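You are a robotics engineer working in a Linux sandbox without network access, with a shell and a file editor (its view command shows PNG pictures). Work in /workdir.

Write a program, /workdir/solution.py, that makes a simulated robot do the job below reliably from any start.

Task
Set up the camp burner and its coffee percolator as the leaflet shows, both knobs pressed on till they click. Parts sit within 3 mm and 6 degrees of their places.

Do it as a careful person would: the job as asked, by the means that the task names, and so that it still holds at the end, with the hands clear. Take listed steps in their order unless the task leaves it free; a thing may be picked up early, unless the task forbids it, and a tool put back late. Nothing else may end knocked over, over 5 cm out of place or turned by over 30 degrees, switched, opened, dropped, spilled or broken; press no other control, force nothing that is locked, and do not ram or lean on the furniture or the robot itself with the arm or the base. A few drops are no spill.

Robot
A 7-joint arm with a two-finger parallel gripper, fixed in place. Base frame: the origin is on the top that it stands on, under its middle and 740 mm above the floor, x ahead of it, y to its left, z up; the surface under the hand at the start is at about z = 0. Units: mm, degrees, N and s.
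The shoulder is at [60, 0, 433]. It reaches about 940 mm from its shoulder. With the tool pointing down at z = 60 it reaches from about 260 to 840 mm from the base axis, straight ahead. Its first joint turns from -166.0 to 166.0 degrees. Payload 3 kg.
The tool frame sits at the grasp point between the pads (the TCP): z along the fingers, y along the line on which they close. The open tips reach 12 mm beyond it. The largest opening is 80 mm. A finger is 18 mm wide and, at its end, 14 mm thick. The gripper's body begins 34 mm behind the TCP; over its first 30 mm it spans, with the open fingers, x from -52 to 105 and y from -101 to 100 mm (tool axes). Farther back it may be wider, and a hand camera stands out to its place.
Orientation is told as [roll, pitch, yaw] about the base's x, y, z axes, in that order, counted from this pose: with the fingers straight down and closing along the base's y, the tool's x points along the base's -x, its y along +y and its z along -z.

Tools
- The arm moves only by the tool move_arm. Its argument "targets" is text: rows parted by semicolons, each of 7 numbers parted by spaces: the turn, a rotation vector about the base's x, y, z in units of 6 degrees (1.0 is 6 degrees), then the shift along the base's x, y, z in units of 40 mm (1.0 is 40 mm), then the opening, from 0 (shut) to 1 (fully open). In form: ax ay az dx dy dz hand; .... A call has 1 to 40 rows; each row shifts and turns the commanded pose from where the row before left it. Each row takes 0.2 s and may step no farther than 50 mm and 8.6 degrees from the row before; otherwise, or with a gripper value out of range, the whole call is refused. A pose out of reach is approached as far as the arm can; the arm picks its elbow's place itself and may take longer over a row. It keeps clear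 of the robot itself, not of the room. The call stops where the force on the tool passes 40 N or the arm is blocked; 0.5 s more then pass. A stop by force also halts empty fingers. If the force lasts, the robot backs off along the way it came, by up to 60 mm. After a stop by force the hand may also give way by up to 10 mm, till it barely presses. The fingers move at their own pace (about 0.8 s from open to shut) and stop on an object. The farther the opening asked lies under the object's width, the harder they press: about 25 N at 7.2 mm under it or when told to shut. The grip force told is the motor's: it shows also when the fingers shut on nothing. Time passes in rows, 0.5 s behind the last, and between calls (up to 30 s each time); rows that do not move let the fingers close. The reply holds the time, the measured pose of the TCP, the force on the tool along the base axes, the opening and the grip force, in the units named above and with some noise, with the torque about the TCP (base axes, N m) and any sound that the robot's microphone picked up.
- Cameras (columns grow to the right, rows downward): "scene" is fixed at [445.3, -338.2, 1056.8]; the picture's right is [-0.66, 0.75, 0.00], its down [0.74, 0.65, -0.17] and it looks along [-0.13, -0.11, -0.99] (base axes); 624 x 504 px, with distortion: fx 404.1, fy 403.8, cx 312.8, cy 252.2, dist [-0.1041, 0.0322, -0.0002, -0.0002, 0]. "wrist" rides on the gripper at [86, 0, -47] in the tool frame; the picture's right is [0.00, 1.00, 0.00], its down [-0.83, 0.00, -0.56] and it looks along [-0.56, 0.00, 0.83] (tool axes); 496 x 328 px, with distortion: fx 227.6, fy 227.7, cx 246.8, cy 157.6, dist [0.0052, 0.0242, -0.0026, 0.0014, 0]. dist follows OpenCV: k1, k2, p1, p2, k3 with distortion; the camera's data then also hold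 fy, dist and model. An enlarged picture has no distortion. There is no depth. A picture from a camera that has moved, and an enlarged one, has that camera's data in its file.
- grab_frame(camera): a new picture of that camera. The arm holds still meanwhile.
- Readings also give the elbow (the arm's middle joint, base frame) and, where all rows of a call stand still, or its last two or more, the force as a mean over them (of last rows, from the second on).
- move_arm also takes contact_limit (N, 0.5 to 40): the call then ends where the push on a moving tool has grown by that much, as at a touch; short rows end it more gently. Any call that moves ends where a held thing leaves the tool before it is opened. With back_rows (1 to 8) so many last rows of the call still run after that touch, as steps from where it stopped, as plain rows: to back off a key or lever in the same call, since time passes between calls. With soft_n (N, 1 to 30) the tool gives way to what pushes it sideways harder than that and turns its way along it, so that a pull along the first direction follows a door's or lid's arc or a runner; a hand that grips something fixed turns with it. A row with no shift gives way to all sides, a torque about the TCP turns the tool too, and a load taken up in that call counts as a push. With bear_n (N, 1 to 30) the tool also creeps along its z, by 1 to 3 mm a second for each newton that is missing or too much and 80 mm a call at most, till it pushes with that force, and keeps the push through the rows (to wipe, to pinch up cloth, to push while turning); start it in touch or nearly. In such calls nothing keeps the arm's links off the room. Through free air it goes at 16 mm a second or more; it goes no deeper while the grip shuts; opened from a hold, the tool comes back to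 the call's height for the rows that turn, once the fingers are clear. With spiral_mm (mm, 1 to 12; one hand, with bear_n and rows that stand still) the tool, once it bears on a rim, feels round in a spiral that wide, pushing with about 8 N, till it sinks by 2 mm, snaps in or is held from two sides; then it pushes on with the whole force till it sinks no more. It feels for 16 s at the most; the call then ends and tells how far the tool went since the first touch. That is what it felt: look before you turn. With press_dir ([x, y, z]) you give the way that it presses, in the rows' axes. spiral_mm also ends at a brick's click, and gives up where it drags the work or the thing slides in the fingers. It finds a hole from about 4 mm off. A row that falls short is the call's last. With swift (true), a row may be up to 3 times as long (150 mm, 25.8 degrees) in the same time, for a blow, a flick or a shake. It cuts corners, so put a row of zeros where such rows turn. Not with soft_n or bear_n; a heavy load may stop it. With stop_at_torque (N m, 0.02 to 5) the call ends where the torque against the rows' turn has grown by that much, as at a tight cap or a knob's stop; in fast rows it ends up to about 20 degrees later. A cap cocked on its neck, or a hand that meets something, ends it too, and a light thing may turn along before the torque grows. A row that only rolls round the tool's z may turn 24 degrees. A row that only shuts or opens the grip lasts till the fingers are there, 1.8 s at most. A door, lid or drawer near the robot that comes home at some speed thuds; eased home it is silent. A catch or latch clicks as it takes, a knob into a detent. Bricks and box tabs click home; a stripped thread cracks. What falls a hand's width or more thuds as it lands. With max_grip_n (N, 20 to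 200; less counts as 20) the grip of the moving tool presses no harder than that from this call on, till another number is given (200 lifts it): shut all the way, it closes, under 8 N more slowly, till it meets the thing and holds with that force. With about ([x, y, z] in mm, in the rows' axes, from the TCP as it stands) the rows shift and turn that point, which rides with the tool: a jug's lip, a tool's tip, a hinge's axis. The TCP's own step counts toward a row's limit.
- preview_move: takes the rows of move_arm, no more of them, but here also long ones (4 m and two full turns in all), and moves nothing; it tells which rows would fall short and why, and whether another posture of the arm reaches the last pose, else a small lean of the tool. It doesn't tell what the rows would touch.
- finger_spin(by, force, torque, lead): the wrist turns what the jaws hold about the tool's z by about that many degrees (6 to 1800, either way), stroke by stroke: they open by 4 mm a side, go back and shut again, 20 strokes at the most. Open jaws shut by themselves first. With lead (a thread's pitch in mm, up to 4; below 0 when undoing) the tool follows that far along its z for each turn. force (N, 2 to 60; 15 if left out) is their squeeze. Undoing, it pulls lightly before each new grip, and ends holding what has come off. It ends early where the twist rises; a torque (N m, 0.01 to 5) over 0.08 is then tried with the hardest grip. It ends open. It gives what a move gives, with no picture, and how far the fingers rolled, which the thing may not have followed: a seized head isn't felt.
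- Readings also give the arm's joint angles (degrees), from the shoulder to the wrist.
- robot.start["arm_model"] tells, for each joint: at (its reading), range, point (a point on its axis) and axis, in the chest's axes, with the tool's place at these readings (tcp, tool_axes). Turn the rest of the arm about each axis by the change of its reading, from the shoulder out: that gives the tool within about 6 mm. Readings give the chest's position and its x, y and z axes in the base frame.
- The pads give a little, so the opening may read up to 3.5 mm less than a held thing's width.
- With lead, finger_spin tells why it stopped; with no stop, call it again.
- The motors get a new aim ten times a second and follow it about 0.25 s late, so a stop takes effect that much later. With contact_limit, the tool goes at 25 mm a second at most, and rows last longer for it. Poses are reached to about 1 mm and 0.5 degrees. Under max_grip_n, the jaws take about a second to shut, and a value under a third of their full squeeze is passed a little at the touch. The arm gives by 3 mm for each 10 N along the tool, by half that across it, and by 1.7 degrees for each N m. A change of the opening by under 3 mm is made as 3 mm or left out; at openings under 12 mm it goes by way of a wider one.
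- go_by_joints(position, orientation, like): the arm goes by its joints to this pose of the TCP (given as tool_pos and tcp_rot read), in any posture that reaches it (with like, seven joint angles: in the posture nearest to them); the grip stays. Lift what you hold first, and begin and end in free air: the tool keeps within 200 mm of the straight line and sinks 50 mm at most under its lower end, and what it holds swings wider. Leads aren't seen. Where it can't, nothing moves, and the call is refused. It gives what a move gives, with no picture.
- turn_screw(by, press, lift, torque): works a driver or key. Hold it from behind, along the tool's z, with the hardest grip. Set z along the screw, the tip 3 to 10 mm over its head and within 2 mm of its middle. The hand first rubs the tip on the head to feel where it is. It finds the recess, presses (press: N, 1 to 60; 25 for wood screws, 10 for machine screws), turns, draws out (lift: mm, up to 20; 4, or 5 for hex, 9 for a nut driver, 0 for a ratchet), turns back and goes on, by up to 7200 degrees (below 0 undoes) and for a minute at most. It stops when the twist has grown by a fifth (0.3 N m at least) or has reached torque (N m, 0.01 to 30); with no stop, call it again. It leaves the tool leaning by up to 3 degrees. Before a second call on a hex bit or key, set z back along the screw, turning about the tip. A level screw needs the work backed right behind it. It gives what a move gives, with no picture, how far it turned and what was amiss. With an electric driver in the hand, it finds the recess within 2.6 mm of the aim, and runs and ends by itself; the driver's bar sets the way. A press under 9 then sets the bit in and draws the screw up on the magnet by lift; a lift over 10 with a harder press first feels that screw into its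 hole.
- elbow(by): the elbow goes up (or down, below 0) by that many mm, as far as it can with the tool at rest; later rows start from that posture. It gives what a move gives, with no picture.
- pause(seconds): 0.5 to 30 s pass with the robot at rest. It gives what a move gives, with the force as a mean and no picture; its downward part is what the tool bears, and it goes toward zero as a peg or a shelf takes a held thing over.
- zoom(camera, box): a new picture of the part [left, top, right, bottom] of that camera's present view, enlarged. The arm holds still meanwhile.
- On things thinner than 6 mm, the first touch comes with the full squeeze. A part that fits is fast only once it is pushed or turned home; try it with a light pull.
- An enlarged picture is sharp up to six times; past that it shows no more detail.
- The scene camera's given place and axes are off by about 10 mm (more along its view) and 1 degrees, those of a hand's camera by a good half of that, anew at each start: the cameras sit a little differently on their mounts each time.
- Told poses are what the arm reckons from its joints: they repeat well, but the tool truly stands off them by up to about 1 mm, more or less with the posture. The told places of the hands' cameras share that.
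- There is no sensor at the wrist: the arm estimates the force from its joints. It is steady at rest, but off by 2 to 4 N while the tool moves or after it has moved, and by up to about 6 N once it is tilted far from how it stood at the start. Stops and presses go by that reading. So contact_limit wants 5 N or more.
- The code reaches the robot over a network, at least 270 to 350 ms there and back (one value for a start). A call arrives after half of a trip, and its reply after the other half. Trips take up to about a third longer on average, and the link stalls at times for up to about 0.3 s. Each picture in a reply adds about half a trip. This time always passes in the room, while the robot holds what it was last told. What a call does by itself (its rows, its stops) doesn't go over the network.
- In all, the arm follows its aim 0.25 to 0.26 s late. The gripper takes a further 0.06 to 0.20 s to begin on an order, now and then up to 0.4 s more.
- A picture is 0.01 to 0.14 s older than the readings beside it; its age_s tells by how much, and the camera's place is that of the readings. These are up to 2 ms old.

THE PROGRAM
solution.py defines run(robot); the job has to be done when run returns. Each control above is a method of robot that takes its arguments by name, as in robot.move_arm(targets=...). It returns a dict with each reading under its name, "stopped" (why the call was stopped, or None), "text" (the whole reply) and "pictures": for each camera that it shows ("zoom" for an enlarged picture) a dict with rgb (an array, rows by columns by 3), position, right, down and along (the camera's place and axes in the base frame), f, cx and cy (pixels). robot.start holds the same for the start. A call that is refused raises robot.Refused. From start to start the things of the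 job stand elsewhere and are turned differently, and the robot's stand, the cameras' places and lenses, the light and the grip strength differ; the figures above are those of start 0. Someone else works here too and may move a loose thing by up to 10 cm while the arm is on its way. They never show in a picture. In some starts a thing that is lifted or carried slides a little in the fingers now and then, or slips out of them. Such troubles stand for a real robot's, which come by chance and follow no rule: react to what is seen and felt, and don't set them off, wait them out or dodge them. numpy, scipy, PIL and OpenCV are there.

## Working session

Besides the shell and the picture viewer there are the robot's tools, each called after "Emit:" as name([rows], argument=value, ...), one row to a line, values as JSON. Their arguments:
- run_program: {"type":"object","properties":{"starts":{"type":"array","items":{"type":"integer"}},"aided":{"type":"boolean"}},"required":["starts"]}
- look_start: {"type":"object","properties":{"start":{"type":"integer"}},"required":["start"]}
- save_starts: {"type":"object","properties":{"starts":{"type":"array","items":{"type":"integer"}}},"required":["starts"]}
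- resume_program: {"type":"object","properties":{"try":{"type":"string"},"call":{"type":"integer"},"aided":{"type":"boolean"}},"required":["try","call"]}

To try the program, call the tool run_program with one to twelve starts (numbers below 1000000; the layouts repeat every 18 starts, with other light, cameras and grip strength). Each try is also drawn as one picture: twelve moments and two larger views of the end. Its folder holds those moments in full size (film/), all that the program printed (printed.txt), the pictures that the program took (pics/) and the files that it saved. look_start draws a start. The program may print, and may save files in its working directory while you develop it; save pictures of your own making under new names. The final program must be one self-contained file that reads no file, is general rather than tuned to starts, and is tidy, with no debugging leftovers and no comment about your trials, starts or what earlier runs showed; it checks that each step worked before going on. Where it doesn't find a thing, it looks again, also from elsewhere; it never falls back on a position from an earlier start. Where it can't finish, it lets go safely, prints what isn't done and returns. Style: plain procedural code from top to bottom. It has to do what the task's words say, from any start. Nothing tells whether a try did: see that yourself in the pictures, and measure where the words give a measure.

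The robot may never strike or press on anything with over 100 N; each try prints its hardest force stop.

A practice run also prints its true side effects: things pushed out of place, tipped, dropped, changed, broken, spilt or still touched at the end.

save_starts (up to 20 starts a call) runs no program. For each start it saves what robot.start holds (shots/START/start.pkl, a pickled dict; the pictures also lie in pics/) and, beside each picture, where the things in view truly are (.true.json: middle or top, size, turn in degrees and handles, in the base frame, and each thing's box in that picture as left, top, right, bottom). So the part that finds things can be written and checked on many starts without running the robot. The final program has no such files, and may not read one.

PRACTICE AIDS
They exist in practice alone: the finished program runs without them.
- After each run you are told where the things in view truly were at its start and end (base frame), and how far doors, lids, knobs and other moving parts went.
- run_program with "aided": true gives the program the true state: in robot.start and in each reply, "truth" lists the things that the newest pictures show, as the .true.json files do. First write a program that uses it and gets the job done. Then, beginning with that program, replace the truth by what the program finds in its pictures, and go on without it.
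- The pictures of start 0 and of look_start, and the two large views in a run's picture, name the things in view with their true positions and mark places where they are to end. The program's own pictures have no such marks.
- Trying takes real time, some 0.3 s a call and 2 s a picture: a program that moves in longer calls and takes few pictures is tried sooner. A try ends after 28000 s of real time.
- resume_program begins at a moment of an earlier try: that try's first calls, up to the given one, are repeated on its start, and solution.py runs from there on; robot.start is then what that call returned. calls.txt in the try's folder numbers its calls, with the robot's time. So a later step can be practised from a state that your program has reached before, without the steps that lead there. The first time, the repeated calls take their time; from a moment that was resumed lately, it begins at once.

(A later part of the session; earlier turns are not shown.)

Emit:
run_program(starts=[68,69,70,71,72,73,74,75,76,77,78,79])

```text
start 68: the program ran to its end; ended at 706 s after 331 calls; force stops 0; side effects: none; picture: runs/037_start68/film.png
truly, at the start (base frame, mm): camp burner middle [461.0, -215.0, 24.0], turned 6.0 degrees; burner head middle [206.0, -298.0, 23.0], turned -3.0 degrees; burner cap middle [140.0, -198.0, 16.0], turned -125.0 degrees; pot support middle [283.0, -312.0, 35.0], turned -3.0 degrees; pot support middle [286.0, -262.0, 35.0], turned -3.0 degrees; pot support middle [288.0, -212.0, 35.0], turned -3.0 degrees; coffee pot middle [663.0, -139.0, 68.0], turned 26.0 degrees; pump stem middle [293.0, -83.0, 68.0], turned 163.0 degrees; coffee basket middle [795.0, -214.0, 27.0], turned -4.0 degrees; spreader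 plate middle [760.0, -327.0, 14.0], turned 153.0 degrees; pot lid middle [638.0, -283.0, 19.0], turned -4.0 degrees; gas knob middle [229.0, -75.0, 16.0], turned -20.0 degrees; lid knob middle [224.0, -163.0, 21.0], turned 33.0 degrees; burner board middle [231.0, -209.0, 12.0], turned -3.0 degrees
truly, at the end (base frame, mm): camp burner middle [461.0, -215.0, 24.0], turned 6.0 degrees; pot support middle [499.0, -215.0, 61.0], turned -24.0 degrees; pot support middle [424.0, -222.0, 61.0], turned -145.0 degrees; pot support middle [455.0, -153.0, 61.0], turned 95.0 degrees; coffee pot middle [471.0, -196.0, 138.0], turned 5.0 degrees; pot lid middle [460.0, -197.0, 203.0], turned -71.0 degrees; gas knob middle [468.0, -286.0, 34.0], turned -106.0 degrees; lid knob middle [460.0, -197.0, 215.0], turned 37.0 degrees; burner board middle [231.0, -209.0, 12.0], turned -3.0 degrees; percolator leaflet middle [505.0, 140.0, 133.0], turned 3.0 degrees; coffee pot board middle [703.0, -213.0, 4.0], turned -4.0 degrees

start 69: the program ran to its end; ended at 660 s after 311 calls; force stops 1, the hardest at 40 N; side effects: none; picture: runs/037_start69/film.png
truly, at the start (base frame, mm): camp burner middle [487.0, -193.0, 24.0], turned 130.0 degrees; burner head middle [801.0, -302.0, 21.0], turned 124.0 degrees; burner cap middle [568.0, -296.0, 16.0], turned -79.0 degrees; pot support middle [713.0, -218.0, 35.0], turned 131.0 degrees; pot support middle [675.0, -251.0, 35.0], turned 131.0 degrees; pot support middle [637.0, -284.0, 35.0], turned 131.0 degrees; coffee pot middle [289.0, -121.0, 68.0], turned 166.0 degrees; pump stem middle [578.0, -461.0, 64.0], turned -60.0 degrees; coffee basket middle [237.0, 22.0, 27.0], turned 136.0 degrees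; spreader plate middle [315.0, 133.0, 14.0], turned -160.0 degrees; pot lid middle [436.0, -2.0, 19.0], turned 94.0 degrees; gas knob middle [743.0, -410.0, 16.0], turned -129.0 degrees; lid knob middle [514.0, -361.0, 19.0], turned -149.0 degrees; coffee pot board middle [306.0, -39.0, 4.0], turned 136.0 degrees; burner board middle [675.0, -327.0, 12.0], turned 131.0 degrees; percolator leaflet middle [310.0, -471.0, 133.0], turned 130.0 degrees
truly, at the end (base frame, mm): camp burner middle [487.0, -193.0, 24.0], turned 130.0 degrees; pot support middle [466.0, -161.0, 61.0], turned 100.0 degrees; pot support middle [515.0, -219.0, 61.0], turned -20.0 degrees; pot support middle [441.0, -233.0, 61.0], turned -140.0 degrees; coffee pot middle [468.0, -197.0, 138.0], turned 129.0 degrees; pot lid middle [475.0, -206.0, 203.0], turned 163.0 degrees; gas knob middle [543.0, -147.0, 34.0], turned 121.0 degrees; lid knob middle [475.0, -206.0, 215.0], turned -125.0 degrees; percolator leaflet middle [310.0, -471.0, 133.0], turned 130.0 degrees; burner board middle [675.0, -328.0, 12.0], turned 131.0 degrees; coffee pot board middle [306.0, -39.0, 4.0], turned 136.0 degrees

start 70: the program ran to its end; ended at 771 s after 343 calls; force stops 0; side effects: none; picture: runs/037_start70/film.png
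truly, at the start (base frame, mm): camp burner middle [145.0, -485.0, 24.0], turned 90.0 degrees; burner head middle [118.0, -641.0, 21.0], turned 50.0 degrees; burner cap middle [159.0, -788.0, 16.0], turned -109.0 degrees; pot support middle [283.0, -659.0, 35.0], turned 89.0 degrees; pot support middle [233.0, -658.0, 35.0], turned 89.0 degrees; pot support middle [183.0, -657.0, 35.0], turned 89.0 degrees; coffee pot middle [42.0, -337.0, 68.0], turned 175.0 degrees; pump stem middle [23.0, -808.0, 64.0], turned 157.0 degrees; coffee basket middle [165.0, -156.0, 27.0], turned 90.0 degrees; spreader plate middle [295.0, -162.0, 14.0], turned 148.0 degrees; pot lid middle [249.0, -335.0, 19.0], turned 143.0 degrees; gas knob middle [314.0, -690.0, 16.0], turned 4.0 degrees; lid knob middle [218.0, -608.0, 21.0], turned 100.0 degrees; coffee pot board middle [170.0, -248.0, 4.0], turned 90.0 degrees; percolator leaflet middle [-169.0, -454.0, 133.0], turned 83.0 degrees
truly, at the end (base frame, mm): camp burner middle [145.0, -484.0, 24.0], turned 91.0 degrees; pot support middle [149.0, -446.0, 61.0], turned 60.0 degrees; pot support middle [149.0, -522.0, 61.0], turned -59.0 degrees; pot support middle [83.0, -486.0, 61.0], turned -179.0 degrees; coffee pot middle [127.0, -473.0, 138.0], turned 91.0 degrees; pot lid middle [127.0, -485.0, 203.0], turned 83.0 degrees; gas knob middle [217.0, -484.0, 34.0], turned 4.0 degrees; lid knob middle [127.0, -485.0, 215.0], turned 130.0 degrees; percolator leaflet middle [-169.0, -454.0, 133.0], turned 83.0 degrees; burner board middle [182.0, -714.0, 12.0], turned 89.0 degrees; coffee pot board middle [170.0, -248.0, 4.0], turned 90.0 degrees

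start 71: the program ran to its end; ended at 692 s after 311 calls; force stops 1, the hardest at 40 N; side effects: none; picture: runs/037_start71/film.png
truly, at the start (base frame, mm): camp burner middle [158.0, -499.0, 24.0], turned -57.0 degrees; burner head middle [-61.0, -377.0, 23.0], turned -45.0 degrees; burner cap middle [-29.0, -308.0, 16.0], turned 177.0 degrees; pot support middle [-14.0, -439.0, 35.0], turned -45.0 degrees; pot support middle [22.0, -403.0, 35.0], turned -45.0 degrees; pot support middle [57.0, -368.0, 35.0], turned -45.0 degrees; coffee pot middle [359.0, -570.0, 68.0], turned -15.0 degrees; pump stem middle [128.0, -334.0, 68.0], turned 134.0 degrees; coffee basket middle [410.0, -713.0, 27.0], turned -45.0 degrees; spreader plate middle [329.0, -788.0, 14.0], turned 72.0 degrees; pot lid middle [200.0, -681.0, 19.0], turned -52.0 degrees; gas knob middle [-72.0, -446.0, 12.0], turned 79.0 degrees; lid knob middle [90.0, -227.0, 21.0], turned -140.0 degrees; burner board middle [16.0, -327.0, 12.0], turned -45.0 degrees; yellow cloth middle [-185.0, -203.0, 19.0], its own corners [[-194.0, -200.0, 1.0], [-119.0, -259.0, 6.0], [-112.0, -245.0, 23.0], [-290.0, -203.0, 1.0]], 29% lying open
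truly, at the end (base frame, mm): camp burner middle [158.0, -499.0, 24.0], turned -57.0 degrees; pot support middle [135.0, -470.0, 61.0], turned 153.0 degrees; pot support middle [210.0, -467.0, 61.0], turned 32.0 degrees; coffee pot middle [180.0, -501.0, 138.0], turned -59.0 degrees; pot lid middle [176.0, -491.0, 203.0], turned -96.0 degrees; gas knob middle [97.0, -538.0, 34.0], turned -115.0 degrees; lid knob middle [176.0, -491.0, 215.0], turned -179.0 degrees; burner board middle [16.0, -327.0, 12.0], turned -45.0 degrees; percolator leaflet middle [491.0, -330.0, 133.0], turned -47.0 degrees; coffee pot board middle [341.0, -652.0, 4.0], turned -45.0 degrees

start 72: the program ran to its end; ended at 752 s after 343 calls; force stops 0; side effects: none; picture: runs/037_start72/film.png
truly, at the start (base frame, mm): camp burner middle [177.0, -487.0, 24.0], turned 84.0 degrees; burner head middle [93.0, -807.0, 21.0], turned 120.0 degrees; burner cap middle [216.0, -722.0, 16.0], turned 163.0 degrees; pot support middle [268.0, -651.0, 35.0], turned 90.0 degrees; pot support middle [218.0, -651.0, 35.0], turned 90.0 degrees; pot support middle [168.0, -651.0, 35.0], turned 90.0 degrees; coffee pot middle [100.0, -293.0, 68.0], turned 120.0 degrees; pump stem middle [35.0, -670.0, 68.0], turned 177.0 degrees; coffee basket middle [165.0, -156.0, 27.0], turned 90.0 degrees; spreader plate middle [298.0, -130.0, 14.0], turned 91.0 degrees; pot lid middle [245.0, -308.0, 19.0], turned 90.0 degrees; gas knob middle [115.0, -623.0, 16.0], turned -137.0 degrees; lid knob middle [23.0, -785.0, 18.0], turned -96.0 degrees; percolator leaflet middle [-132.0, -503.0, 133.0], turned 88.0 degrees; coffee pot board middle [170.0, -248.0, 4.0], turned 90.0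 degrees
truly, at the end (base frame, mm): camp burner middle [177.0, -487.0, 24.0], turned 84.0 degrees; pot support middle [185.0, -450.0, 61.0], turned 54.0 degrees; pot support middle [177.0, -525.0, 61.0], turned -66.0 degrees; pot support middle [116.0, -481.0, 61.0], turned 174.0 degrees; coffee pot middle [160.0, -474.0, 138.0], turned 84.0 degrees; pot lid middle [160.0, -485.0, 203.0], turned 87.0 degrees; gas knob middle [249.0, -494.0, 34.0], turned 21.0 degrees; lid knob middle [160.0, -485.0, 215.0], turned -131.0 degrees; percolator leaflet middle [-132.0, -503.0, 133.0], turned 88.0 degrees; burner board middle [168.0, -709.0, 12.0], turned 90.0 degrees; coffee pot board middle [170.0, -248.0, 4.0], turned 90.0 degrees

start 73: the program ran to its end; ended at 829 s after 367 calls; force stops 0; side effects: none; picture: runs/037_start73/film.png
truly, at the start (base frame, mm): camp burner middle [506.0, 157.0, 24.0], turned 41.0 degrees; burner head middle [484.0, -18.0, 13.0], turned -148.0 degrees; burner cap middle [177.0, 63.0, 16.0], turned 60.0 degrees; pot support middle [437.0, 3.0, 35.0], turned 45.0 degrees; pot support middle [401.0, 38.0, 35.0], turned 45.0 degrees; pot support middle [366.0, 74.0, 35.0], turned 45.0 degrees; coffee pot middle [461.0, 356.0, 66.0], turned 46.0 degrees; pump stem middle [320.0, 162.0, 68.0], turned 155.0 degrees; coffee basket middle [716.0, 416.0, 27.0], turned 38.0 degrees; spreader plate middle [798.0, 362.0, 14.0], turned 114.0 degrees; pot lid middle [664.0, 234.0, 19.0], turned 111.0 degrees; gas knob middle [231.0, 27.0, 16.0], turned -174.0 degrees; lid knob middle [291.0, -49.0, 21.0], turned 22.0 degrees; percolator leaflet middle [236.0, 415.0, 133.0], turned 35.0 degrees
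truly, at the end (base frame, mm): camp burner middle [506.0, 157.0, 24.0], turned 42.0 degrees; pot support middle [537.0, 180.0, 61.0], turned 12.0 degrees; pot support middle [480.0, 129.0, 61.0], turned -108.0 degrees; pot support middle [464.0, 203.0, 61.0], turned 131.0 degrees; coffee pot middle [502.0, 179.0, 138.0], turned 42.0 degrees; pot lid middle [494.0, 171.0, 203.0], turned 114.0 degrees; gas knob middle [554.0, 103.0, 34.0], turned 152.0 degrees; lid knob middle [494.0, 171.0, 215.0], turned 55.0 degrees; burner board middle [325.0, 33.0, 12.0], turned 45.0 degrees; percolator leaflet middle [236.0, 415.0, 133.0], turned 35.0 degrees; coffee pot board middle [646.0, 356.0, 4.0], turned 38.0 degrees

start 74: the program ran to its end; ended at 722 s after 329 calls; force stops 0; side effects: none; picture: runs/037_start74/film.png
truly, at the start (base frame, mm): camp burner middle [459.0, -204.0, 24.0], turned 4.0 degrees; burner head middle [200.0, -123.0, 21.0], turned 91.0 degrees; burner cap middle [209.0, -366.0, 13.0], turned -39.0 degrees; pot support middle [280.0, -321.0, 35.0], turned 0.0 degrees; pot support middle [280.0, -271.0, 35.0], turned 0.0 degrees; pot support middle [280.0, -221.0, 35.0], turned 0.0 degrees; coffee pot middle [650.0, -164.0, 68.0], turned 33.0 degrees; pump stem middle [287.0, -136.0, 68.0], turned 0.0 degrees; coffee basket middle [790.0, -223.0, 27.0], turned 3.0 degrees; spreader plate middle [800.0, -310.0, 14.0], turned -175.0 degrees; pot lid middle [620.0, -345.0, 19.0], turned -40.0 degrees; gas knob middle [146.0, -147.0, 16.0], turned -107.0 degrees; lid knob middle [277.0, -73.0, 18.0], turned 22.0 degrees; percolator leaflet middle [396.0, 88.0, 133.0], turned -1.0 degrees
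truly, at the end (base frame, mm): camp burner middle [459.0, -204.0, 24.0], turned 4.0 degrees; pot support middle [497.0, -205.0, 61.0], turned -25.0 degrees; pot support middle [422.0, -210.0, 61.0], turned -146.0 degrees; pot support middle [455.0, -142.0, 61.0], turned 94.0 degrees; coffee pot middle [470.0, -186.0, 138.0], turned 4.0 degrees; pot lid middle [459.0, -187.0, 203.0], turned -7.0 degrees; gas knob middle [465.0, -275.0, 34.0], turned -88.0 degrees; lid knob middle [459.0, -187.0, 215.0], turned 85.0 degrees; percolator leaflet middle [396.0, 88.0, 133.0], turned -1.0 degrees; burner board middle [222.0, -221.0, 12.0], turned 1.0 degrees; coffee pot board middle [699.0, -232.0, 4.0], turned 3.0 degrees

start 75: the program ran to its end; ended at 718 s after 332 calls; force stops 0; side effects: none; picture: runs/037_start75/film.png
truly, at the start (base frame, mm): camp burner middle [142.0, -489.0, 24.0], turned 95.0 degrees; burner head middle [269.0, -722.0, 23.0], turned 90.0 degrees; burner cap middle [139.0, -809.0, 16.0], turned 72.0 degrees; pot support middle [278.0, -645.0, 35.0], turned 90.0 degrees; pot support middle [228.0, -645.0, 35.0], turned 90.0 degrees; pot support middle [178.0, -645.0, 35.0], turned 90.0 degrees; coffee pot middle [116.0, -297.0, 68.0], turned 118.0 degrees; pump stem middle [93.0, -638.0, 68.0], turned 90.0 degrees; coffee basket middle [187.0, -163.0, 27.0], turned 88.0 degrees; spreader plate middle [283.0, -199.0, 14.0], turned 88.0 degrees; pot lid middle [292.0, -329.0, 19.0], turned 124.0 degrees; gas knob middle [228.0, -806.0, 16.0], turned 59.0 degrees; lid knob middle [73.0, -701.0, 21.0], turned 134.0 degrees; percolator leaflet middle [-139.0, -576.0, 133.0], turned 80.0 degrees
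truly, at the end (base frame, mm): camp burner middle [142.0, -489.0, 24.0], turned 95.0 degrees; pot support middle [143.0, -451.0, 61.0], turned 65.0 degrees; pot support middle [150.0, -526.0, 61.0], turned -55.0 degrees; pot support middle [81.0, -495.0, 61.0], turned -175.0 degrees; coffee pot middle [124.0, -480.0, 138.0], turned 94.0 degrees; pot lid middle [125.0, -491.0, 203.0], turned -157.0 degrees; gas knob middle [214.0, -483.0, 34.0], turned -26.0 degrees; lid knob middle [125.0, -491.0, 215.0], turned 77.0 degrees; percolator leaflet middle [-139.0, -576.0, 133.0], turned 80.0 degrees; burner board middle [179.0, -703.0, 12.0], turned 90.0 degrees; coffee pot board middle [188.0, -255.0, 4.0], turned 88.0 degrees

start 76: the program ran to its end; ended at 842 s after 364 calls; force stops 0; side effects: none; picture: runs/037_start76/film.png
truly, at the start (base frame, mm): camp burner middle [455.0, -215.0, 24.0], turned 131.0 degrees; burner head middle [681.0, -468.0, 21.0], turned 89.0 degrees; burner cap middle [725.0, -388.0, 16.0], turned 148.0 degrees; pot support middle [671.0, -277.0, 35.0], turned 130.0 degrees; pot support middle [633.0, -309.0, 35.0], turned 130.0 degrees; pot support middle [595.0, -341.0, 35.0], turned 130.0 degrees; coffee pot middle [278.0, -137.0, 68.0], turned 165.0 degrees; pump stem middle [462.0, -426.0, 64.0], turned 49.0 degrees; coffee basket middle [227.0, 6.0, 27.0], turned 135.0 degrees; spreader plate middle [260.0, 138.0, 10.0], turned -155.0 degrees; pot lid middle [391.0, -45.0, 19.0], turned 135.0 degrees; gas knob middle [737.0, -307.0, 16.0], turned 30.0 degrees; lid knob middle [582.0, -515.0, 21.0], turned -9.0 degrees; coffee pot board middle [296.0, -55.0, 4.0], turned 135.0 degrees; burner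 board middle [632.0, -385.0, 12.0], turned 130.0 degrees; percolator leaflet middle [184.0, -394.0, 133.0], turned 122.0 degrees
truly, at the end (base frame, mm): camp burner middle [455.0, -215.0, 24.0], turned 131.0 degrees; pot support middle [483.0, -241.0, 61.0], turned -18.0 degrees; pot support middle [409.0, -256.0, 61.0], turned -138.0 degrees; coffee pot middle [435.0, -218.0, 138.0], turned 132.0 degrees; pot lid middle [443.0, -227.0, 203.0], turned -157.0 degrees; gas knob middle [509.0, -167.0, 34.0], turned 41.0 degrees; lid knob middle [443.0, -227.0, 215.0], turned 165.0 degrees; burner board middle [632.0, -385.0, 12.0], turned 130.0 degrees; percolator leaflet middle [184.0, -394.0, 133.0], turned 122.0 degrees; coffee pot board middle [296.0, -55.0, 4.0], turned 135.0 degrees

start 77: the program ran to its end; ended at 796 s after 358 calls; force stops 0; side effects: none; picture: runs/037_start77/film.png
truly, at the start (base frame, mm): camp burner middle [214.0, -485.0, 24.0], turned 84.0 degrees; burner head middle [353.0, -752.0, 21.0], turned 133.0 degrees; burner cap middle [76.0, -818.0, 13.0], turned 15.0 degrees; pot support middle [320.0, -650.0, 35.0], turned 90.0 degrees; pot support middle [270.0, -650.0, 35.0], turned 90.0 degrees; pot support middle [220.0, -650.0, 35.0], turned 90.0 degrees; coffee pot middle [136.0, -338.0, 68.0], turned -179.0 degrees; pump stem middle [200.0, -737.0, 68.0], turned 58.0 degrees; coffee basket middle [281.0, -84.0, 23.0], turned -65.0 degrees; spreader plate middle [370.0, -195.0, 11.0], turned 7.0 degrees; pot lid middle [338.0, -316.0, 19.0], turned 173.0 degrees; gas knob middle [282.0, -600.0, 16.0], turned 98.0 degrees; lid knob middle [164.0, -661.0, 21.0], turned 32.0 degrees;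 coffee pot board middle [220.0, -248.0, 4.0], turned 90.0 degrees
truly, at the end (base frame, mm): camp burner middle [214.0, -485.0, 24.0], turned 84.0 degrees; pot support middle [221.0, -449.0, 61.0], turned 53.0 degrees; pot support middle [214.0, -523.0, 61.0], turned -66.0 degrees; pot support middle [152.0, -480.0, 61.0], turned 173.0 degrees; coffee pot middle [197.0, -473.0, 138.0], turned 84.0 degrees; pot lid middle [196.0, -483.0, 203.0], turned 60.0 degrees; gas knob middle [285.0, -493.0, 34.0], turned 2.0 degrees; lid knob middle [196.0, -483.0, 215.0], turned -140.0 degrees; percolator leaflet middle [-96.0, -596.0, 133.0], turned 99.0 degrees; burner board middle [220.0, -707.0, 12.0], turned 90.0 degrees; coffee pot board middle [220.0, -248.0, 4.0], turned 90.0 degrees

start 78: the program ran to its end; ended at 869 s after 370 calls; force stops 0; side effects: none; picture: runs/037_start78/film.png
truly, at the start (base frame, mm): camp burner middle [454.0, -203.0, 24.0], turned 0.0 degrees; burner head middle [223.0, -310.0, 23.0], turned 0.0 degrees; burner cap middle [156.0, -205.0, 16.0], turned -4.0 degrees; pot support middle [300.0, -320.0, 35.0], turned 0.0 degrees; pot support middle [300.0, -270.0, 35.0], turned 0.0 degrees; pot support middle [300.0, -220.0, 35.0], turned 0.0 degrees; coffee pot middle [666.0, -134.0, 68.0], turned 28.0 degrees; pump stem middle [220.0, -59.0, 64.0], turned -84.0 degrees; coffee basket middle [801.0, -204.0, 27.0], turned -2.0 degrees; spreader plate middle [824.0, -335.0, 14.0], turned -78.0 degrees; pot lid middle [602.0, -303.0, 19.0], turned -88.0 degrees; gas knob middle [369.0, -352.0, 12.0], turned 105.0 degrees; lid knob middle [342.0, -169.0, 21.0], turned -106.0 degrees; burner board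 middle [243.0, -220.0, 12.0], turned 0.0 degrees; yellow cloth middle [13.0, -274.0, 19.0], its own corners [[4.0, -279.0, 1.0], [99.0, -268.0, 6.0], [94.0, -253.0, 23.0], [-61.0, -348.0, 1.0]], 29% lying open
truly, at the end (base frame, mm): camp burner middle [454.0, -203.0, 24.0], turned 0.0 degrees; pot support middle [491.0, -207.0, 61.0], turned -30.0 degrees; pot support middle [415.0, -207.0, 61.0], turned -150.0 degrees; pot support middle [452.0, -141.0, 61.0], turned 90.0 degrees; coffee pot middle [465.0, -185.0, 138.0], turned 1.0 degrees; pot lid middle [454.0, -185.0, 203.0], turned -119.0 degrees; gas knob middle [453.0, -275.0, 34.0], turned -179.0 degrees; lid knob middle [454.0, -185.0, 215.0], turned -150.0 degrees; percolator leaflet middle [381.0, 90.0, 133.0], turned 5.0 degrees; burner board middle [243.0, -220.0, 12.0], turned 0.0 degrees; coffee pot board middle [709.0, -206.0, 4.0], turned -2.0 degrees

start 79: the program ran to its end; ended at 733 s after 333 calls; force stops 0; side effects: none; picture: runs/037_start79/film.png
truly, at the start (base frame, mm): camp burner middle [483.0, -184.0, 24.0], turned 133.0 degrees; burner head middle [701.0, -440.0, 21.0], turned 61.0 degrees; burner cap middle [671.0, -169.0, 13.0], turned 121.0 degrees; pot support middle [688.0, -243.0, 35.0], turned 135.0 degrees; pot support middle [652.0, -278.0, 35.0], turned 135.0 degrees; pot support middle [616.0, -313.0, 35.0], turned 135.0 degrees; coffee pot middle [313.0, -102.0, 68.0], turned 165.0 degrees; pump stem middle [550.0, -314.0, 68.0], turned 136.0 degrees; coffee basket middle [262.0, 42.0, 27.0], turned 135.0 degrees; spreader plate middle [344.0, 165.0, 13.0], turned 57.0 degrees; pot lid middle [426.0, -9.0, 19.0], turned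 135.0 degrees; gas knob middle [618.0, -437.0, 16.0], turned -37.0 degrees; lid knob middle [834.0, -325.0, 18.0], turned -112.0 degrees; coffee pot board middle [331.0, -20.0, 4.0], turned 135.0 degrees
truly, at the end (base frame, mm): camp burner middle [483.0, -184.0, 24.0], turned 133.0 degrees; pot support middle [460.0, -154.0, 61.0], turned 104.0 degrees; pot support middle [512.0, -209.0, 61.0], turned -17.0 degrees; pot support middle [439.0, -226.0, 61.0], turned -136.0 degrees; coffee pot middle [463.0, -187.0, 138.0], turned 133.0 degrees; pot lid middle [470.0, -194.0, 203.0], turned 90.0 degrees; gas knob middle [535.0, -134.0, 34.0], turned 36.0 degrees; lid knob middle [470.0, -194.0, 215.0], turned 50.0 degrees; percolator leaflet middle [293.0, -439.0, 133.0], turned 153.0 degrees; burner board middle [657.0, -354.0, 12.0], turned 135.0 degrees; coffee pot board middle [331.0, -20.0, 4.0], turned 135.0 degrees
```

```bash
cd /workdir; for s in $(seq 68 79); do echo "== $s"; cat runs/037_start$s/printed.txt | head -5; ./lg 037_start$s | grep -v "in hand\|^[0-9]* c[0-9]* p[0-9]* hold\|check support" | cut -c1-130; grep "POT OFF" runs/037_start$s/log.txt | cut -c22-70; done
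```

```text
== 68
114 c35 p25 blocker pump stem
141 c46 p28 put down pump stem [503. -23. 0] .8336083448671876 lean 0 low 0
666 c314 p103 check lid knob q .47 0 [.3 -.8 .4 .1 0 0] at [460. -197. 202.] tilt 0
701 c328 p107 POT OFF [-.3 -.4 -.2 -.1 -.2 1.5] at [459. -197. 78.] tilt 0 at [459. -197. 0] tilt 0
 POT OFF [-0.3 -0.4 -0.2 -0.1 -0.2  1.5] at [ 459
== 69
362 c164 p59 < move_arm [465.2, -154.3, 80.1] [-2.2, 1.9, .2] 3.8 row 5: the force on the tool passed its limit at 40 N (the readi
485 c223 p77 target pump stem q .00 [-3. -3. 0 0 0 0]
485 c223 p77 target pump stem q .00 [-10. -10. 0 0 0 0]
626 c294 p97 check lid knob q .51 0 [.2 -.2 -.1 .1 -.1 0] at [475. -205. 202.] tilt 0
 POT OFF [-1.2  0.5 -0.   0.  -0.1  0.6] at [ 475
== 70
322 c140 p54 blocker pot
358 c151 p57 put down pot [9. -578. 0] .8334134762902675 lean 0 low 0
560 c239 p83 target pump stem q .56 [-.2 .1 0 0 0 0]
606 c260 p89 target basket q .79 [-1.3 -.6 0 0 0 0]
692 c306 p101 sunk [.3 -.2 2.5 0 .3 -.1] [2.2 1.6 2.2] 34.5 False
696 c309 p102 check lid knob q .50 0 [.7 -1.1 .5 0 0 0] at [127. -487. 202.] tilt 0
727 c323 p106 POT OFF [1. 2. .2 -.1 0 0] at [126. -486. 78.] tilt 0 at [127. -484. 0] tilt 0
 POT OFF [ 1.   2.   0.2 -0.1  0.  -0. ] at [ 126
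 POT OFF [-0.2  0.4 -0.   0.  -0.   0.1] at [ 127
== 71
334 c143 p52 < move_arm [128.0, -466.8, 79.6] [-1.0, .8, .6] 3.5 row 5: the force on the tool passed its limit at 40 N (the readin
651 c294 p95 check lid knob q .51 0 [.6 -.3 .1 .1 -.1 0] at [175. -492. 202.] tilt 0
686 c308 p99 POT OFF [-1.2 .6 -.1 -.1 -.1 1.6] at [174. -491. 79.] tilt 0 at [173. -490. 0] tilt 0
POT OFF [-1.2  0.6 -0.1 -0.1 -0.1  1.6] at [ 174.
== 72
152 c49 p27 sunk [.1 -.1 8.7 -.1 -.3 .2] [1.4 -.5 -1.9] 27.2 False
350 c153 p58 sunk [-.3 .7 9.6 0 -.2 -.1] [.2 1.3 .6] 4.0 False
483 c220 p78 target pot q .80 [-.7 -1.6 .1 .1 -.1 .2]
535 c241 p84 target pump stem q .49 [-.5 -.2 0 0 0 0]
582 c262 p90 target basket q .76 [-1.6 -.2 .1 0 .1 0]
623 c283 p96 target pot q .73 [-1.4 -.1 -.1 0 .1 -.7]
706 c323 p107 POT OFF [2.1 2.5 0 0 0 1.] at [157. -487. 78.] tilt 0 at [159. -485. 0] tilt 0
 POT OFF [ 2.1  2.5 -0.  -0.   0.   1. ] at [ 157
 POT OFF [-0.6  0.2 -0.   0.  -0.   0. ] at [ 159
== 73
231 c91 p37 target burner head q .00 [-3. -3. 0 0 0 0]
231 c91 p37 target burner head q .13 [-9.7 -9.7 0 0 0 0]
248 c102 p41 blocker pump stem
275 c113 p44 put down pump stem [305. 253. 0] .8333571161518386 lean 0 low 0
431 c190 p67 look pot .50 at [459. 353. 6.] tilt 6
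541 c231 p79 target pot q .56 [1.4 .8 0 0 -.1 -.3]
733 c324 p104 check lid knob q .52 0 [.5 .5 .3 0 .1 0] at [497. 172. 202.] tilt 0
767 c338 p108 POT OFF [-1.9 0 -.2 .1 -.1 1.2] at [497. 171. 78.] tilt 0 at [495. 171. 0] tilt 0
 POT OFF [-1.9 -0.  -0.2  0.1 -0.1  1.2] at [497.
 POT OFF [ 0.7 -0.4 -0.  -0.  -0.   0.3] at [494.
== 74
174 c63 p30 blocker pump stem
202 c74 p33 put down pump stem [422. -346. 0] .8333659934686007 lean 0 low 0
 POT OFF [-1.   0.8 -0.  -0.1 -0.1  1. ] at [ 459
== 75
332 c140 p52 sunk [.2 0 23. .4 -.1 0] [.1 .8 4.7] 3.2 False
344 c148 p54 sunk [-.7 .1 13.1 .2 .1 .1] [.2 2.3 2.3] 3.2 False
354 c156 p56 sunk [.8 .1 15.9 -.2 -.1 0] [1.1 .6 2.9] 3.2 False
679 c315 p101 check lid knob q .54 0 [.9 -.6 .3 .1 0 0] at [127. -492. 202.] tilt 0
 POT OFF [-0.1  0.4  0.1  0.1 -0.1  1.4] at [ 125
== 76
225 c86 p37 look burner cap .00 at [721. -393. 8.] tilt 0
225 c86 p37 LOSE burner cap [725. -388. 16.]
278 c99 p44 located burner cap .86 [666. -392. 16.] at [665. -393. 9.] tilt 1
573 c239 p83 put down basket [227. 6. 8.] 1.3540788446710141 lean 0 low 7
612 c258 p88 target pump stem q .10 [2.2 -.5 0 0 0 0]
612 c258 p88 target pump stem q .00 [-2. 6. 0 0 0 0]
710 c301 p101 target pot q .60 [.5 -.7 .3 -.1 0 -.3]
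742 c318 p105 down [-.3 -.3 1.9 -.1 0 .3]
766 c330 p108 check lid knob q .49 0 [.2 .4 .5 0 0 0] at [445. -227. 202.] tilt 0
796 c344 p112 POT OFF [-2.3 .1 -.4 0 -.1 .9] at [445. -227. 78.] tilt 0 at [443. -227. 0] tilt 0
 POT OFF [-2.3  0.1 -0.4 -0.  -0.1  0.9] at [ 445
 POT OFF [-1.1 -0.3  0.   0.   0.   0.2] at [ 444
== 77
256 c106 p43 blocker pot
293 c117 p46 put down pot [42. -323. 0] .8375309700713428 lean 0 low 0
384 c164 p59 sunk [-.1 -.1 10.7 0 -.4 0] [-.1 -.1 -2.] 4.0 False
750 c338 p108 POT OFF [1.4 1.6 0 0 .1 1.7] at [194. -485. 78.] tilt 0 at [196. -483. 0] tilt 0
 POT OFF [ 1.4  1.6 -0.  -0.   0.1  1.7] at [ 194
 POT OFF [-0.2  0.2 -0.   0.   0.   0.5] at [ 196
== 78
626 c283 p93 < move_arm [345.1, -171.3, 26.6] [-.1, -1.0, 1.2] 48.4 hardest press of base, trunk or arm so far: 38 N
626 c283 p93 down [3.8 3.2 2.4 -.4 .7 -.1]
628 c284 p93 < move_arm [345.1, -171.7, 26.5] [-.2, -1.2, 1.3] 48.4 hardest press of base, trunk or arm so far: 38 N
630 c285 p93 < move_arm [340.8, -169.9, 68.4] [.3, -.3, -.2] 48.4 hardest press of base, trunk or arm so far: 38 N
641 c286 p93 < move_arm [383.9, -181.4, 251.4] [-.4, -1.8, .8] 48.4 hardest press of base, trunk or arm so far: 38 N
657 c289 p95 < move_arm [341.0, -170.0, 57.1] [-.9, .3, .6] 48.4 hardest press of base, trunk or arm so far: 38 N
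660 c292 p96 < move_arm [340.9, -170.1, 53.3] [.6, .5, 1.3] 48.4 hardest press of base, trunk or arm so far: 38 N
661 c293 p96 < move_arm [340.9, -169.6, 39.6] [.1, -.2, 2.0] 48.4 hardest press of base, trunk or arm so far: 38 N
663 c294 p96 < move_arm [346.7, -171.3, 27.9] [.8, .2, 1.4] 48.4 hardest press of base, trunk or arm so far: 44 N stops so far: 1 
665 c295 p96 < move_arm [346.6, -171.3, 27.9] [.8, .1, 1.6] 48.4 hardest press of base, trunk or arm so far: 44 N stops so far: 1
665 c295 p96 down [5.5 3.6 3.3 -.7 .6 .3]
666 c296 p96 < move_arm [346.7, -171.3, 27.9] [.8, .2, 1.6] 48.4 hardest press of base, trunk or arm so far: 44 N stops so far: 1
668 c297 p96 < move_arm [345.2, -171.2, 72.7] [1.2, 1.3, -.5] 48.4 hardest press of base, trunk or arm so far: 44 N stops so far: 
680 c298 p96 < move_arm [382.7, -180.6, 250.0] [-1.7, -1.1, 1.2] 48.4 hardest press of base, trunk or arm so far: 44 N stops so fa
699 c301 p98 < move_arm [355.9, -123.8, 233.7] [-1.8, .5, 1.6] 48.4 hardest press of base, trunk or arm so far: 44 N stops so far:
704 c302 p98 < move_arm [340.6, -169.4, 56.0] [-.2, 1.1, 1.0] 48.4 hardest press of base, trunk or arm so far: 44 N stops so far: 
706 c305 p99 < move_arm [340.2, -168.5, 52.0] [.5, -.4, 1.6] 48.4 hardest press of base, trunk or arm so far: 44 N stops so far: 1
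708 c306 p99 < move_arm [340.7, -168.7, 40.3] [1.0, -.1, 1.8] 48.4 hardest press of base, trunk or arm so far: 44 N stops so far: 
710 c307 p99 < move_arm [346.9, -171.4, 27.6] [.3, -.8, .6] 48.4 hardest press of base, trunk or arm so far: 44 N stops so far: 2 
712 c308 p99 < move_arm [345.8, -171.8, 28.2] [.4, -.5, .4] 48.4 hardest press of base, trunk or arm so far: 44 N stops so far: 2
712 c308 p99 down [4.6 3.9 3.8 -.7 .5 -.1]
713 c309 p99 < move_arm [345.8, -171.9, 28.2] [.3, -.6, .4] 48.4 hardest press of base, trunk or arm so far: 44 N stops so far: 2
716 c310 p99 < move_arm [346.0, -171.6, 72.7] [-1.6, -1.1, .3] 48.4 hardest press of base, trunk or arm so far: 44 N stops so far:
726 c311 p99 < move_arm [382.9, -181.1, 251.1] [.5, -.4, .3] 48.4 hardest press of base, trunk or arm so far: 44 N stops so far: 2
742 c314 p101 < move_arm [340.6, -169.4, 56.8] [-1.9, .3, .8] 48.4 hardest press of base, trunk or arm so far: 44 N stops so far: 
745 c317 p102 < move_arm [339.8, -169.8, 52.8] [.4, 1.2, 2.2] 48.4 hardest press of base, trunk or arm so far: 44 N stops so far: 
746 c318 p102 < move_arm [341.6, -169.3, 39.8] [-2.3, -.5, 1.2] 48.4 hardest press of base, trunk or arm so far: 44 N stops so far
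748 c319 p102 < move_arm [341.1, -168.9, 23.3] [-2.3, 1.1, .1] 48.4 hardest press of base, trunk or arm so far: 44 N stops so far:
750 c320 p102 < move_arm [341.2, -169.0, 23.5] [-2.2, 1.1, .3] 35.2 hardest press of base, trunk or arm so far: 44 N stops so far:
753 c321 p102 < move_arm [340.7, -168.9, 57.5] [-1.3, .2, 1.8] 35.2 hardest press of base, trunk or arm so far: 44 N stops so far:
765 c322 p102 < move_arm [452.7, -186.6, 258.3] [-.5, -.5, 1.0] 35.2 hardest press of base, trunk or arm so far: 44 N stops so far
765 c324 p104 target lid q .83 [2.8 -.7 -.4 -.1 .1 0]
768 c325 p104 < move_arm [455.8, -187.2, 249.8] [-.3, -.1, 2.0] 35.2 hardest press of base, trunk or arm so far: 44 N stops so far
770 c326 p104 < move_arm [456.8, -186.8, 241.4] [-1.0, .3, 2.8] 35.2 hardest press of base, trunk or arm so far: 44 N stops so far
771 c327 p104 < move_arm [456.7, -187.2, 231.3] [-.5, 2.5, .9] 35.2 hardest press of base, trunk or arm so far: 44 N stops so far:
773 c328 p104 < move_arm [456.7, -186.4, 218.5] [-.8, 2.8, 1.9] 35.2 hardest press of base, trunk or arm so far: 44 N stops so far
774 c329 p104 < move_arm [456.7, -186.4, 218.5] [-.3, 2.7, .8] 48.4 hardest press of base, trunk or arm so far: 44 N stops so far:
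777 c330 p104 < move_arm [456.1, -186.5, 263.4] [-.2, -.3, .2] 48.4 hardest press of base, trunk or arm so far: 44 N stops so far:
781 c332 p105 < move_arm [456.8, -186.8, 264.5] [-2.4, .4, 1.4] .0 hardest press of base, trunk or arm so far: 44 N stops so far: 
782 c333 p105 < move_arm [456.6, -186.9, 248.3] [-.8, -.2, 2.3] .0 hardest press of base, trunk or arm so far: 44 N stops so far: 
784 c334 p105 < move_arm [457.0, -187.7, 241.6] [-.8, -1.5, 3.8] .0 hardest press of base, trunk or arm so far: 44 N stops so far:
786 c335 p105 < move_arm [457.0, -186.0, 243.3] [-.3, -1.6, 1.1] .0 hardest press of base, trunk or arm so far: 44 N stops so far:
787 c336 p105 < move_arm [457.0, -186.1, 240.8] [-.1, -.3, 2.2] .0 heard: snap hardest press of base, trunk or arm so far: 44 N st
789 c337 p105 < move_arm [457.1, -186.3, 243.8] [-.5, .2, 1.0] .0 hardest press of base, trunk or arm so far: 44 N stops so far: 2
791 c338 p105 < move_arm [456.7, -187.1, 283.6] [-1.2, -.1, -.6] .0 hardest press of base, trunk or arm so far: 44 N stops so far:
797 c340 p106 < move_arm [459.6, -291.8, 243.4] [-.9, .8, 1.5] .0 hardest press of base, trunk or arm so far: 44 N stops so far: 2
807 c342 p107 < move_arm [484.2, -167.1, 270.1] [-1.2, -.5, 1.0] .0 hardest press of base, trunk or arm so far: 44 N stops so far:
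808 c343 p107 < move_arm [484.1, -166.9, 270.1] [-1.1, -.5, 1.1] .0 hardest press of base, trunk or arm so far: 44 N stops so far:
814 c345 p108 < move_arm [397.2, -156.0, 258.5] [.5, .5, 1.1] .0 hardest press of base, trunk or arm so far: 44 N stops so far: 2
814 c346 p109 POT OFF [-2.2 1.3 -.2 -.1 0 .7] at [456. -187. 78.] tilt 0 at [453. -186. 0] tilt 0
822 c347 p109 < move_arm [520.4, -188.2, 235.3] [-.1, 1.7, 1.7] 22.0 hardest press of base, trunk or arm so far: 44 N stops so far
825 c348 p109 < move_arm [520.3, -188.3, 205.2] [-1.8, -1.4, 2.7] 22.0 hardest press of base, trunk or arm so far: 44 N stops so f
827 c349 p109 < move_arm [520.4, -187.4, 184.6] [-1.2, -.1, 1.7] 22.0 hardest press of base, trunk or arm so far: 44 N stops so fa
829 c351 p110 < move_arm [520.3, -187.3, 184.6] [-1.8, -.8, 1.1] 8.8 hardest press of base, trunk or arm so far: 44 N stops so far
831 c352 p110 < move_arm [519.8, -188.0, 187.3] [-1.1, -.3, -3.6] 8.8 hardest press of base, trunk or arm so far: 44 N stops so fa
832 c353 p110 < move_arm [518.3, -185.5, 187.8] [-.6, -.6, -1.9] 8.8 hardest press of base, trunk or arm so far: 44 N stops so far
834 c354 p110 < move_arm [518.4, -185.6, 184.8] [1.3, -1.3, 3.4] 8.8 hardest press of base, trunk or arm so far: 44 N stops so far
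837 c356 p111 < move_arm [517.8, -185.0, 187.7] [-.5, -.6, -3.0] 8.8 hardest press of base, trunk or arm so far: 44 N stops so far
...
 POT OFF [-2.2  1.3 -0.2 -0.1 -0.   0.7] at [ 456
 POT OFF [-0.2  0.3 -0.1  0.  -0.  -0.3] at [ 454
== 79
654 c296 p96 sunk [.3 -.4 2.3 .1 .2 -.1] [-.7 1.4 2.6] 33.8 False
688 c313 p101 POT OFF [-1.8 .1 .1 .1 0 -.9] at [472. -195. 78.] tilt 0 at [470. -195. 0] tilt 0
 POT OFF [-1.8  0.1  0.1  0.1  0.  -0.9] at [ 472
 POT OFF [-0.9 -1.   0.  -0.   0.  -0.2] at [ 471
```

```bash
cd /workdir && ./lg 037_start69 350 385 all | cut -c1-200; echo; ./lg 037_start71 322 350 all | cut -c1-200; echo; ./lg 037_start76 540 600 all | cut -c1-160; echo; ./lg 037_start78 600 630 all | cut -c1-160; grep -h "hold lid knob" runs/037_start78/log.txt; tail -n 12 runs/037_start78/calls.txt | cut -c1-200
```

```text
355 c159 p58 in hand support 3 q .71 .49 [0 -.5 0 .3 -.3 -.2] [11.3 -.1 7.1 .1 14.7 .9] at [464. -153. 78.] tilt 0
355 c160 p59 target burner q .97 [-.5 .1 -.1 0 0 0]
360 c163 p59 entry [.1 .4 -.4 0 .4 .3]
362 c164 p59 < move_arm [465.2, -154.3, 80.1] [-2.2, 1.9, .2] 3.8 row 5: the force on the tool passed its limit at 40 N (the readings are from after the stop)
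362 c164 p59 sunk [.3 .2 .3 .1 -.1 -.2] [-2.2 1.9 .2] 3.8 False
366 c167 p60 check support 3 q .75 0 [.6 .1 .1 0 -.1 0] at [465. -154. 34.] tilt 0
366 c167 p60 travel [338. -144. 251.] 15
371 c170 p62 look pot .94 at [301. -123. 8.] tilt 0
371 c170 p62 hold pot cost 2.9 (20, 0, 17) of 94
371 c170 p62 travel [301. -165. 157.] 10
382 c173 p63 look pot .77 at [300. -124. 8.] tilt 0

326 c138 p51 in hand support 2 q .35 .45 [0 -.7 .1 .3 0 .1] [17.3 .1 2.8 -.3 15.7 0] at [127. -466. 78.] tilt 1
326 c139 p52 target burner q .96 [0 -.2 0 0 0 0]
332 c142 p52 entry [-.1 .1 -.5 -.1 .2 .2]
334 c143 p52 < move_arm [128.0, -466.8, 79.6] [-1.0, .8, .6] 3.5 row 5: the force on the tool passed its limit at 40 N (the readings are from after the stop)
334 c143 p52 sunk [-.8 .1 -.3 .2 .4 .1] [-1. .8 .6] 3.5 False
338 c146 p53 check support 2 q .63 0 [.3 -.1 .1 -.1 .2 .4] at [127. -467. 34.] tilt 0
338 c146 p53 travel [22. -474. 251.] 13
342 c149 p55 look support 3 .54 at [-9. -444. 8.] tilt 0
342 c149 p55 hold support 3 cost 3.6 (0, 0, 0) of 14
342 c149 p55 travel [-9. -444. 88.] 13
348 c152 p56 look support 3 .68 at [-9. -444. 8.] tilt 0

544 c224 p79 entry [0 .2 .4 -.2 .3 -.1]
546 c225 p79 < move_arm [443.6, -227.1, 194.5] [-2.2, .2, .9] 6.8 row 3: touch
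546 c225 p79 sunk [-.3 -.3 -.9 .2 .2 -.1] [-2.2 .2 .9] 6.8 False
550 c228 p80 check pump stem q .72 0 [-.8 .1 0 0 0 0] at [443. -226. 82.] tilt 0
550 c228 p80 travel [272. 7. 250.] 20
556 c231 p82 look basket .97 at [228. 7. 8.] tilt 0
556 c231 p82 hold basket cost 9.5 (38, 0, 1) of 14
556 c231 p82 travel [230. 7. 84.] 13
563 c234 p83 look basket .88 at [227. 6. 8.] tilt 0
569 c237 p83 down [.5 .2 -.3 -.1 -.5 -.1]
571 c238 p83 shut 12.3
573 c239 p83 lifted 12.3
573 c239 p83 put down basket [227. 6. 8.] 1.3540788446710141 lean 0 low 7
573 c239 p83 travel [229. 6. 84.] 7
580 c242 p83 < move_arm [229.3, 6.8, 49.0] [1.4, 1.4, 3.5] 12.3 row 7: touch
584 c244 p83 travel [271. 7. 250.] 13
587 c247 p85 look basket .99 at [228. 7. 8.] tilt 0
587 c247 p85 hold basket cost 9.4 (38, 0, 1) of 12
587 c247 p85 travel [230. 7. 84.] 13
594 c250 p86 look basket .83 at [227. 7. 7.] tilt 0

601 c274 p90 check lid q .83 0 [.1 .3 0 -.1 0 0] at [454. -186. 192.] tilt 0
601 c274 p90 travel [377. -193. 248.] 8
604 c277 p92 look lid knob .74 at [342. -169. 8.] tilt 0
604 c277 p92 hold lid knob cost 4.8 (-10, 0, 1) of 11
604 c277 p92 travel [341. -170. 58.] 27
620 c280 p93 look lid knob .76 at [342. -169. 9.] tilt 0
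626 c283 p93 < move_arm [345.1, -171.3, 26.6] [-.1, -1.0, 1.2] 48.4 hardest press of base, trunk or arm so far: 38 N
626 c283 p93 down [3.8 3.2 2.4 -.4 .7 -.1]
628 c284 p93 < move_arm [345.1, -171.7, 26.5] [-.2, -1.2, 1.3] 48.4 hardest press of base, trunk or arm so far: 38 N
 603.7 1143 c277 p92 hold lid knob cost 4.8 (-10, 0, 1) of 11 
 641.2 1202 c288 p95 hold lid knob cost 4.8 (-10, 0, 1) of 11 
 680.2 1264 c300 p98 hold lid knob cost 4.8 (-10, 0, 1) of 11 
 726.4 1327 c313 p101 hold lid knob cost 4.8 (-10, 0, 1) of 10 
359 840.2 s zoom
360 841.7 s move_arm
361 844.7 s move_arm
362 849.2 s move_arm
363 849.6 s zoom
364 858.5 s move_arm
365 858.8 s zoom
366 864.0 s move_arm
367 864.3 s zoom
368 865.0 s zoom
369 868.7 s move_arm
370 869.0 s grab_frame
```

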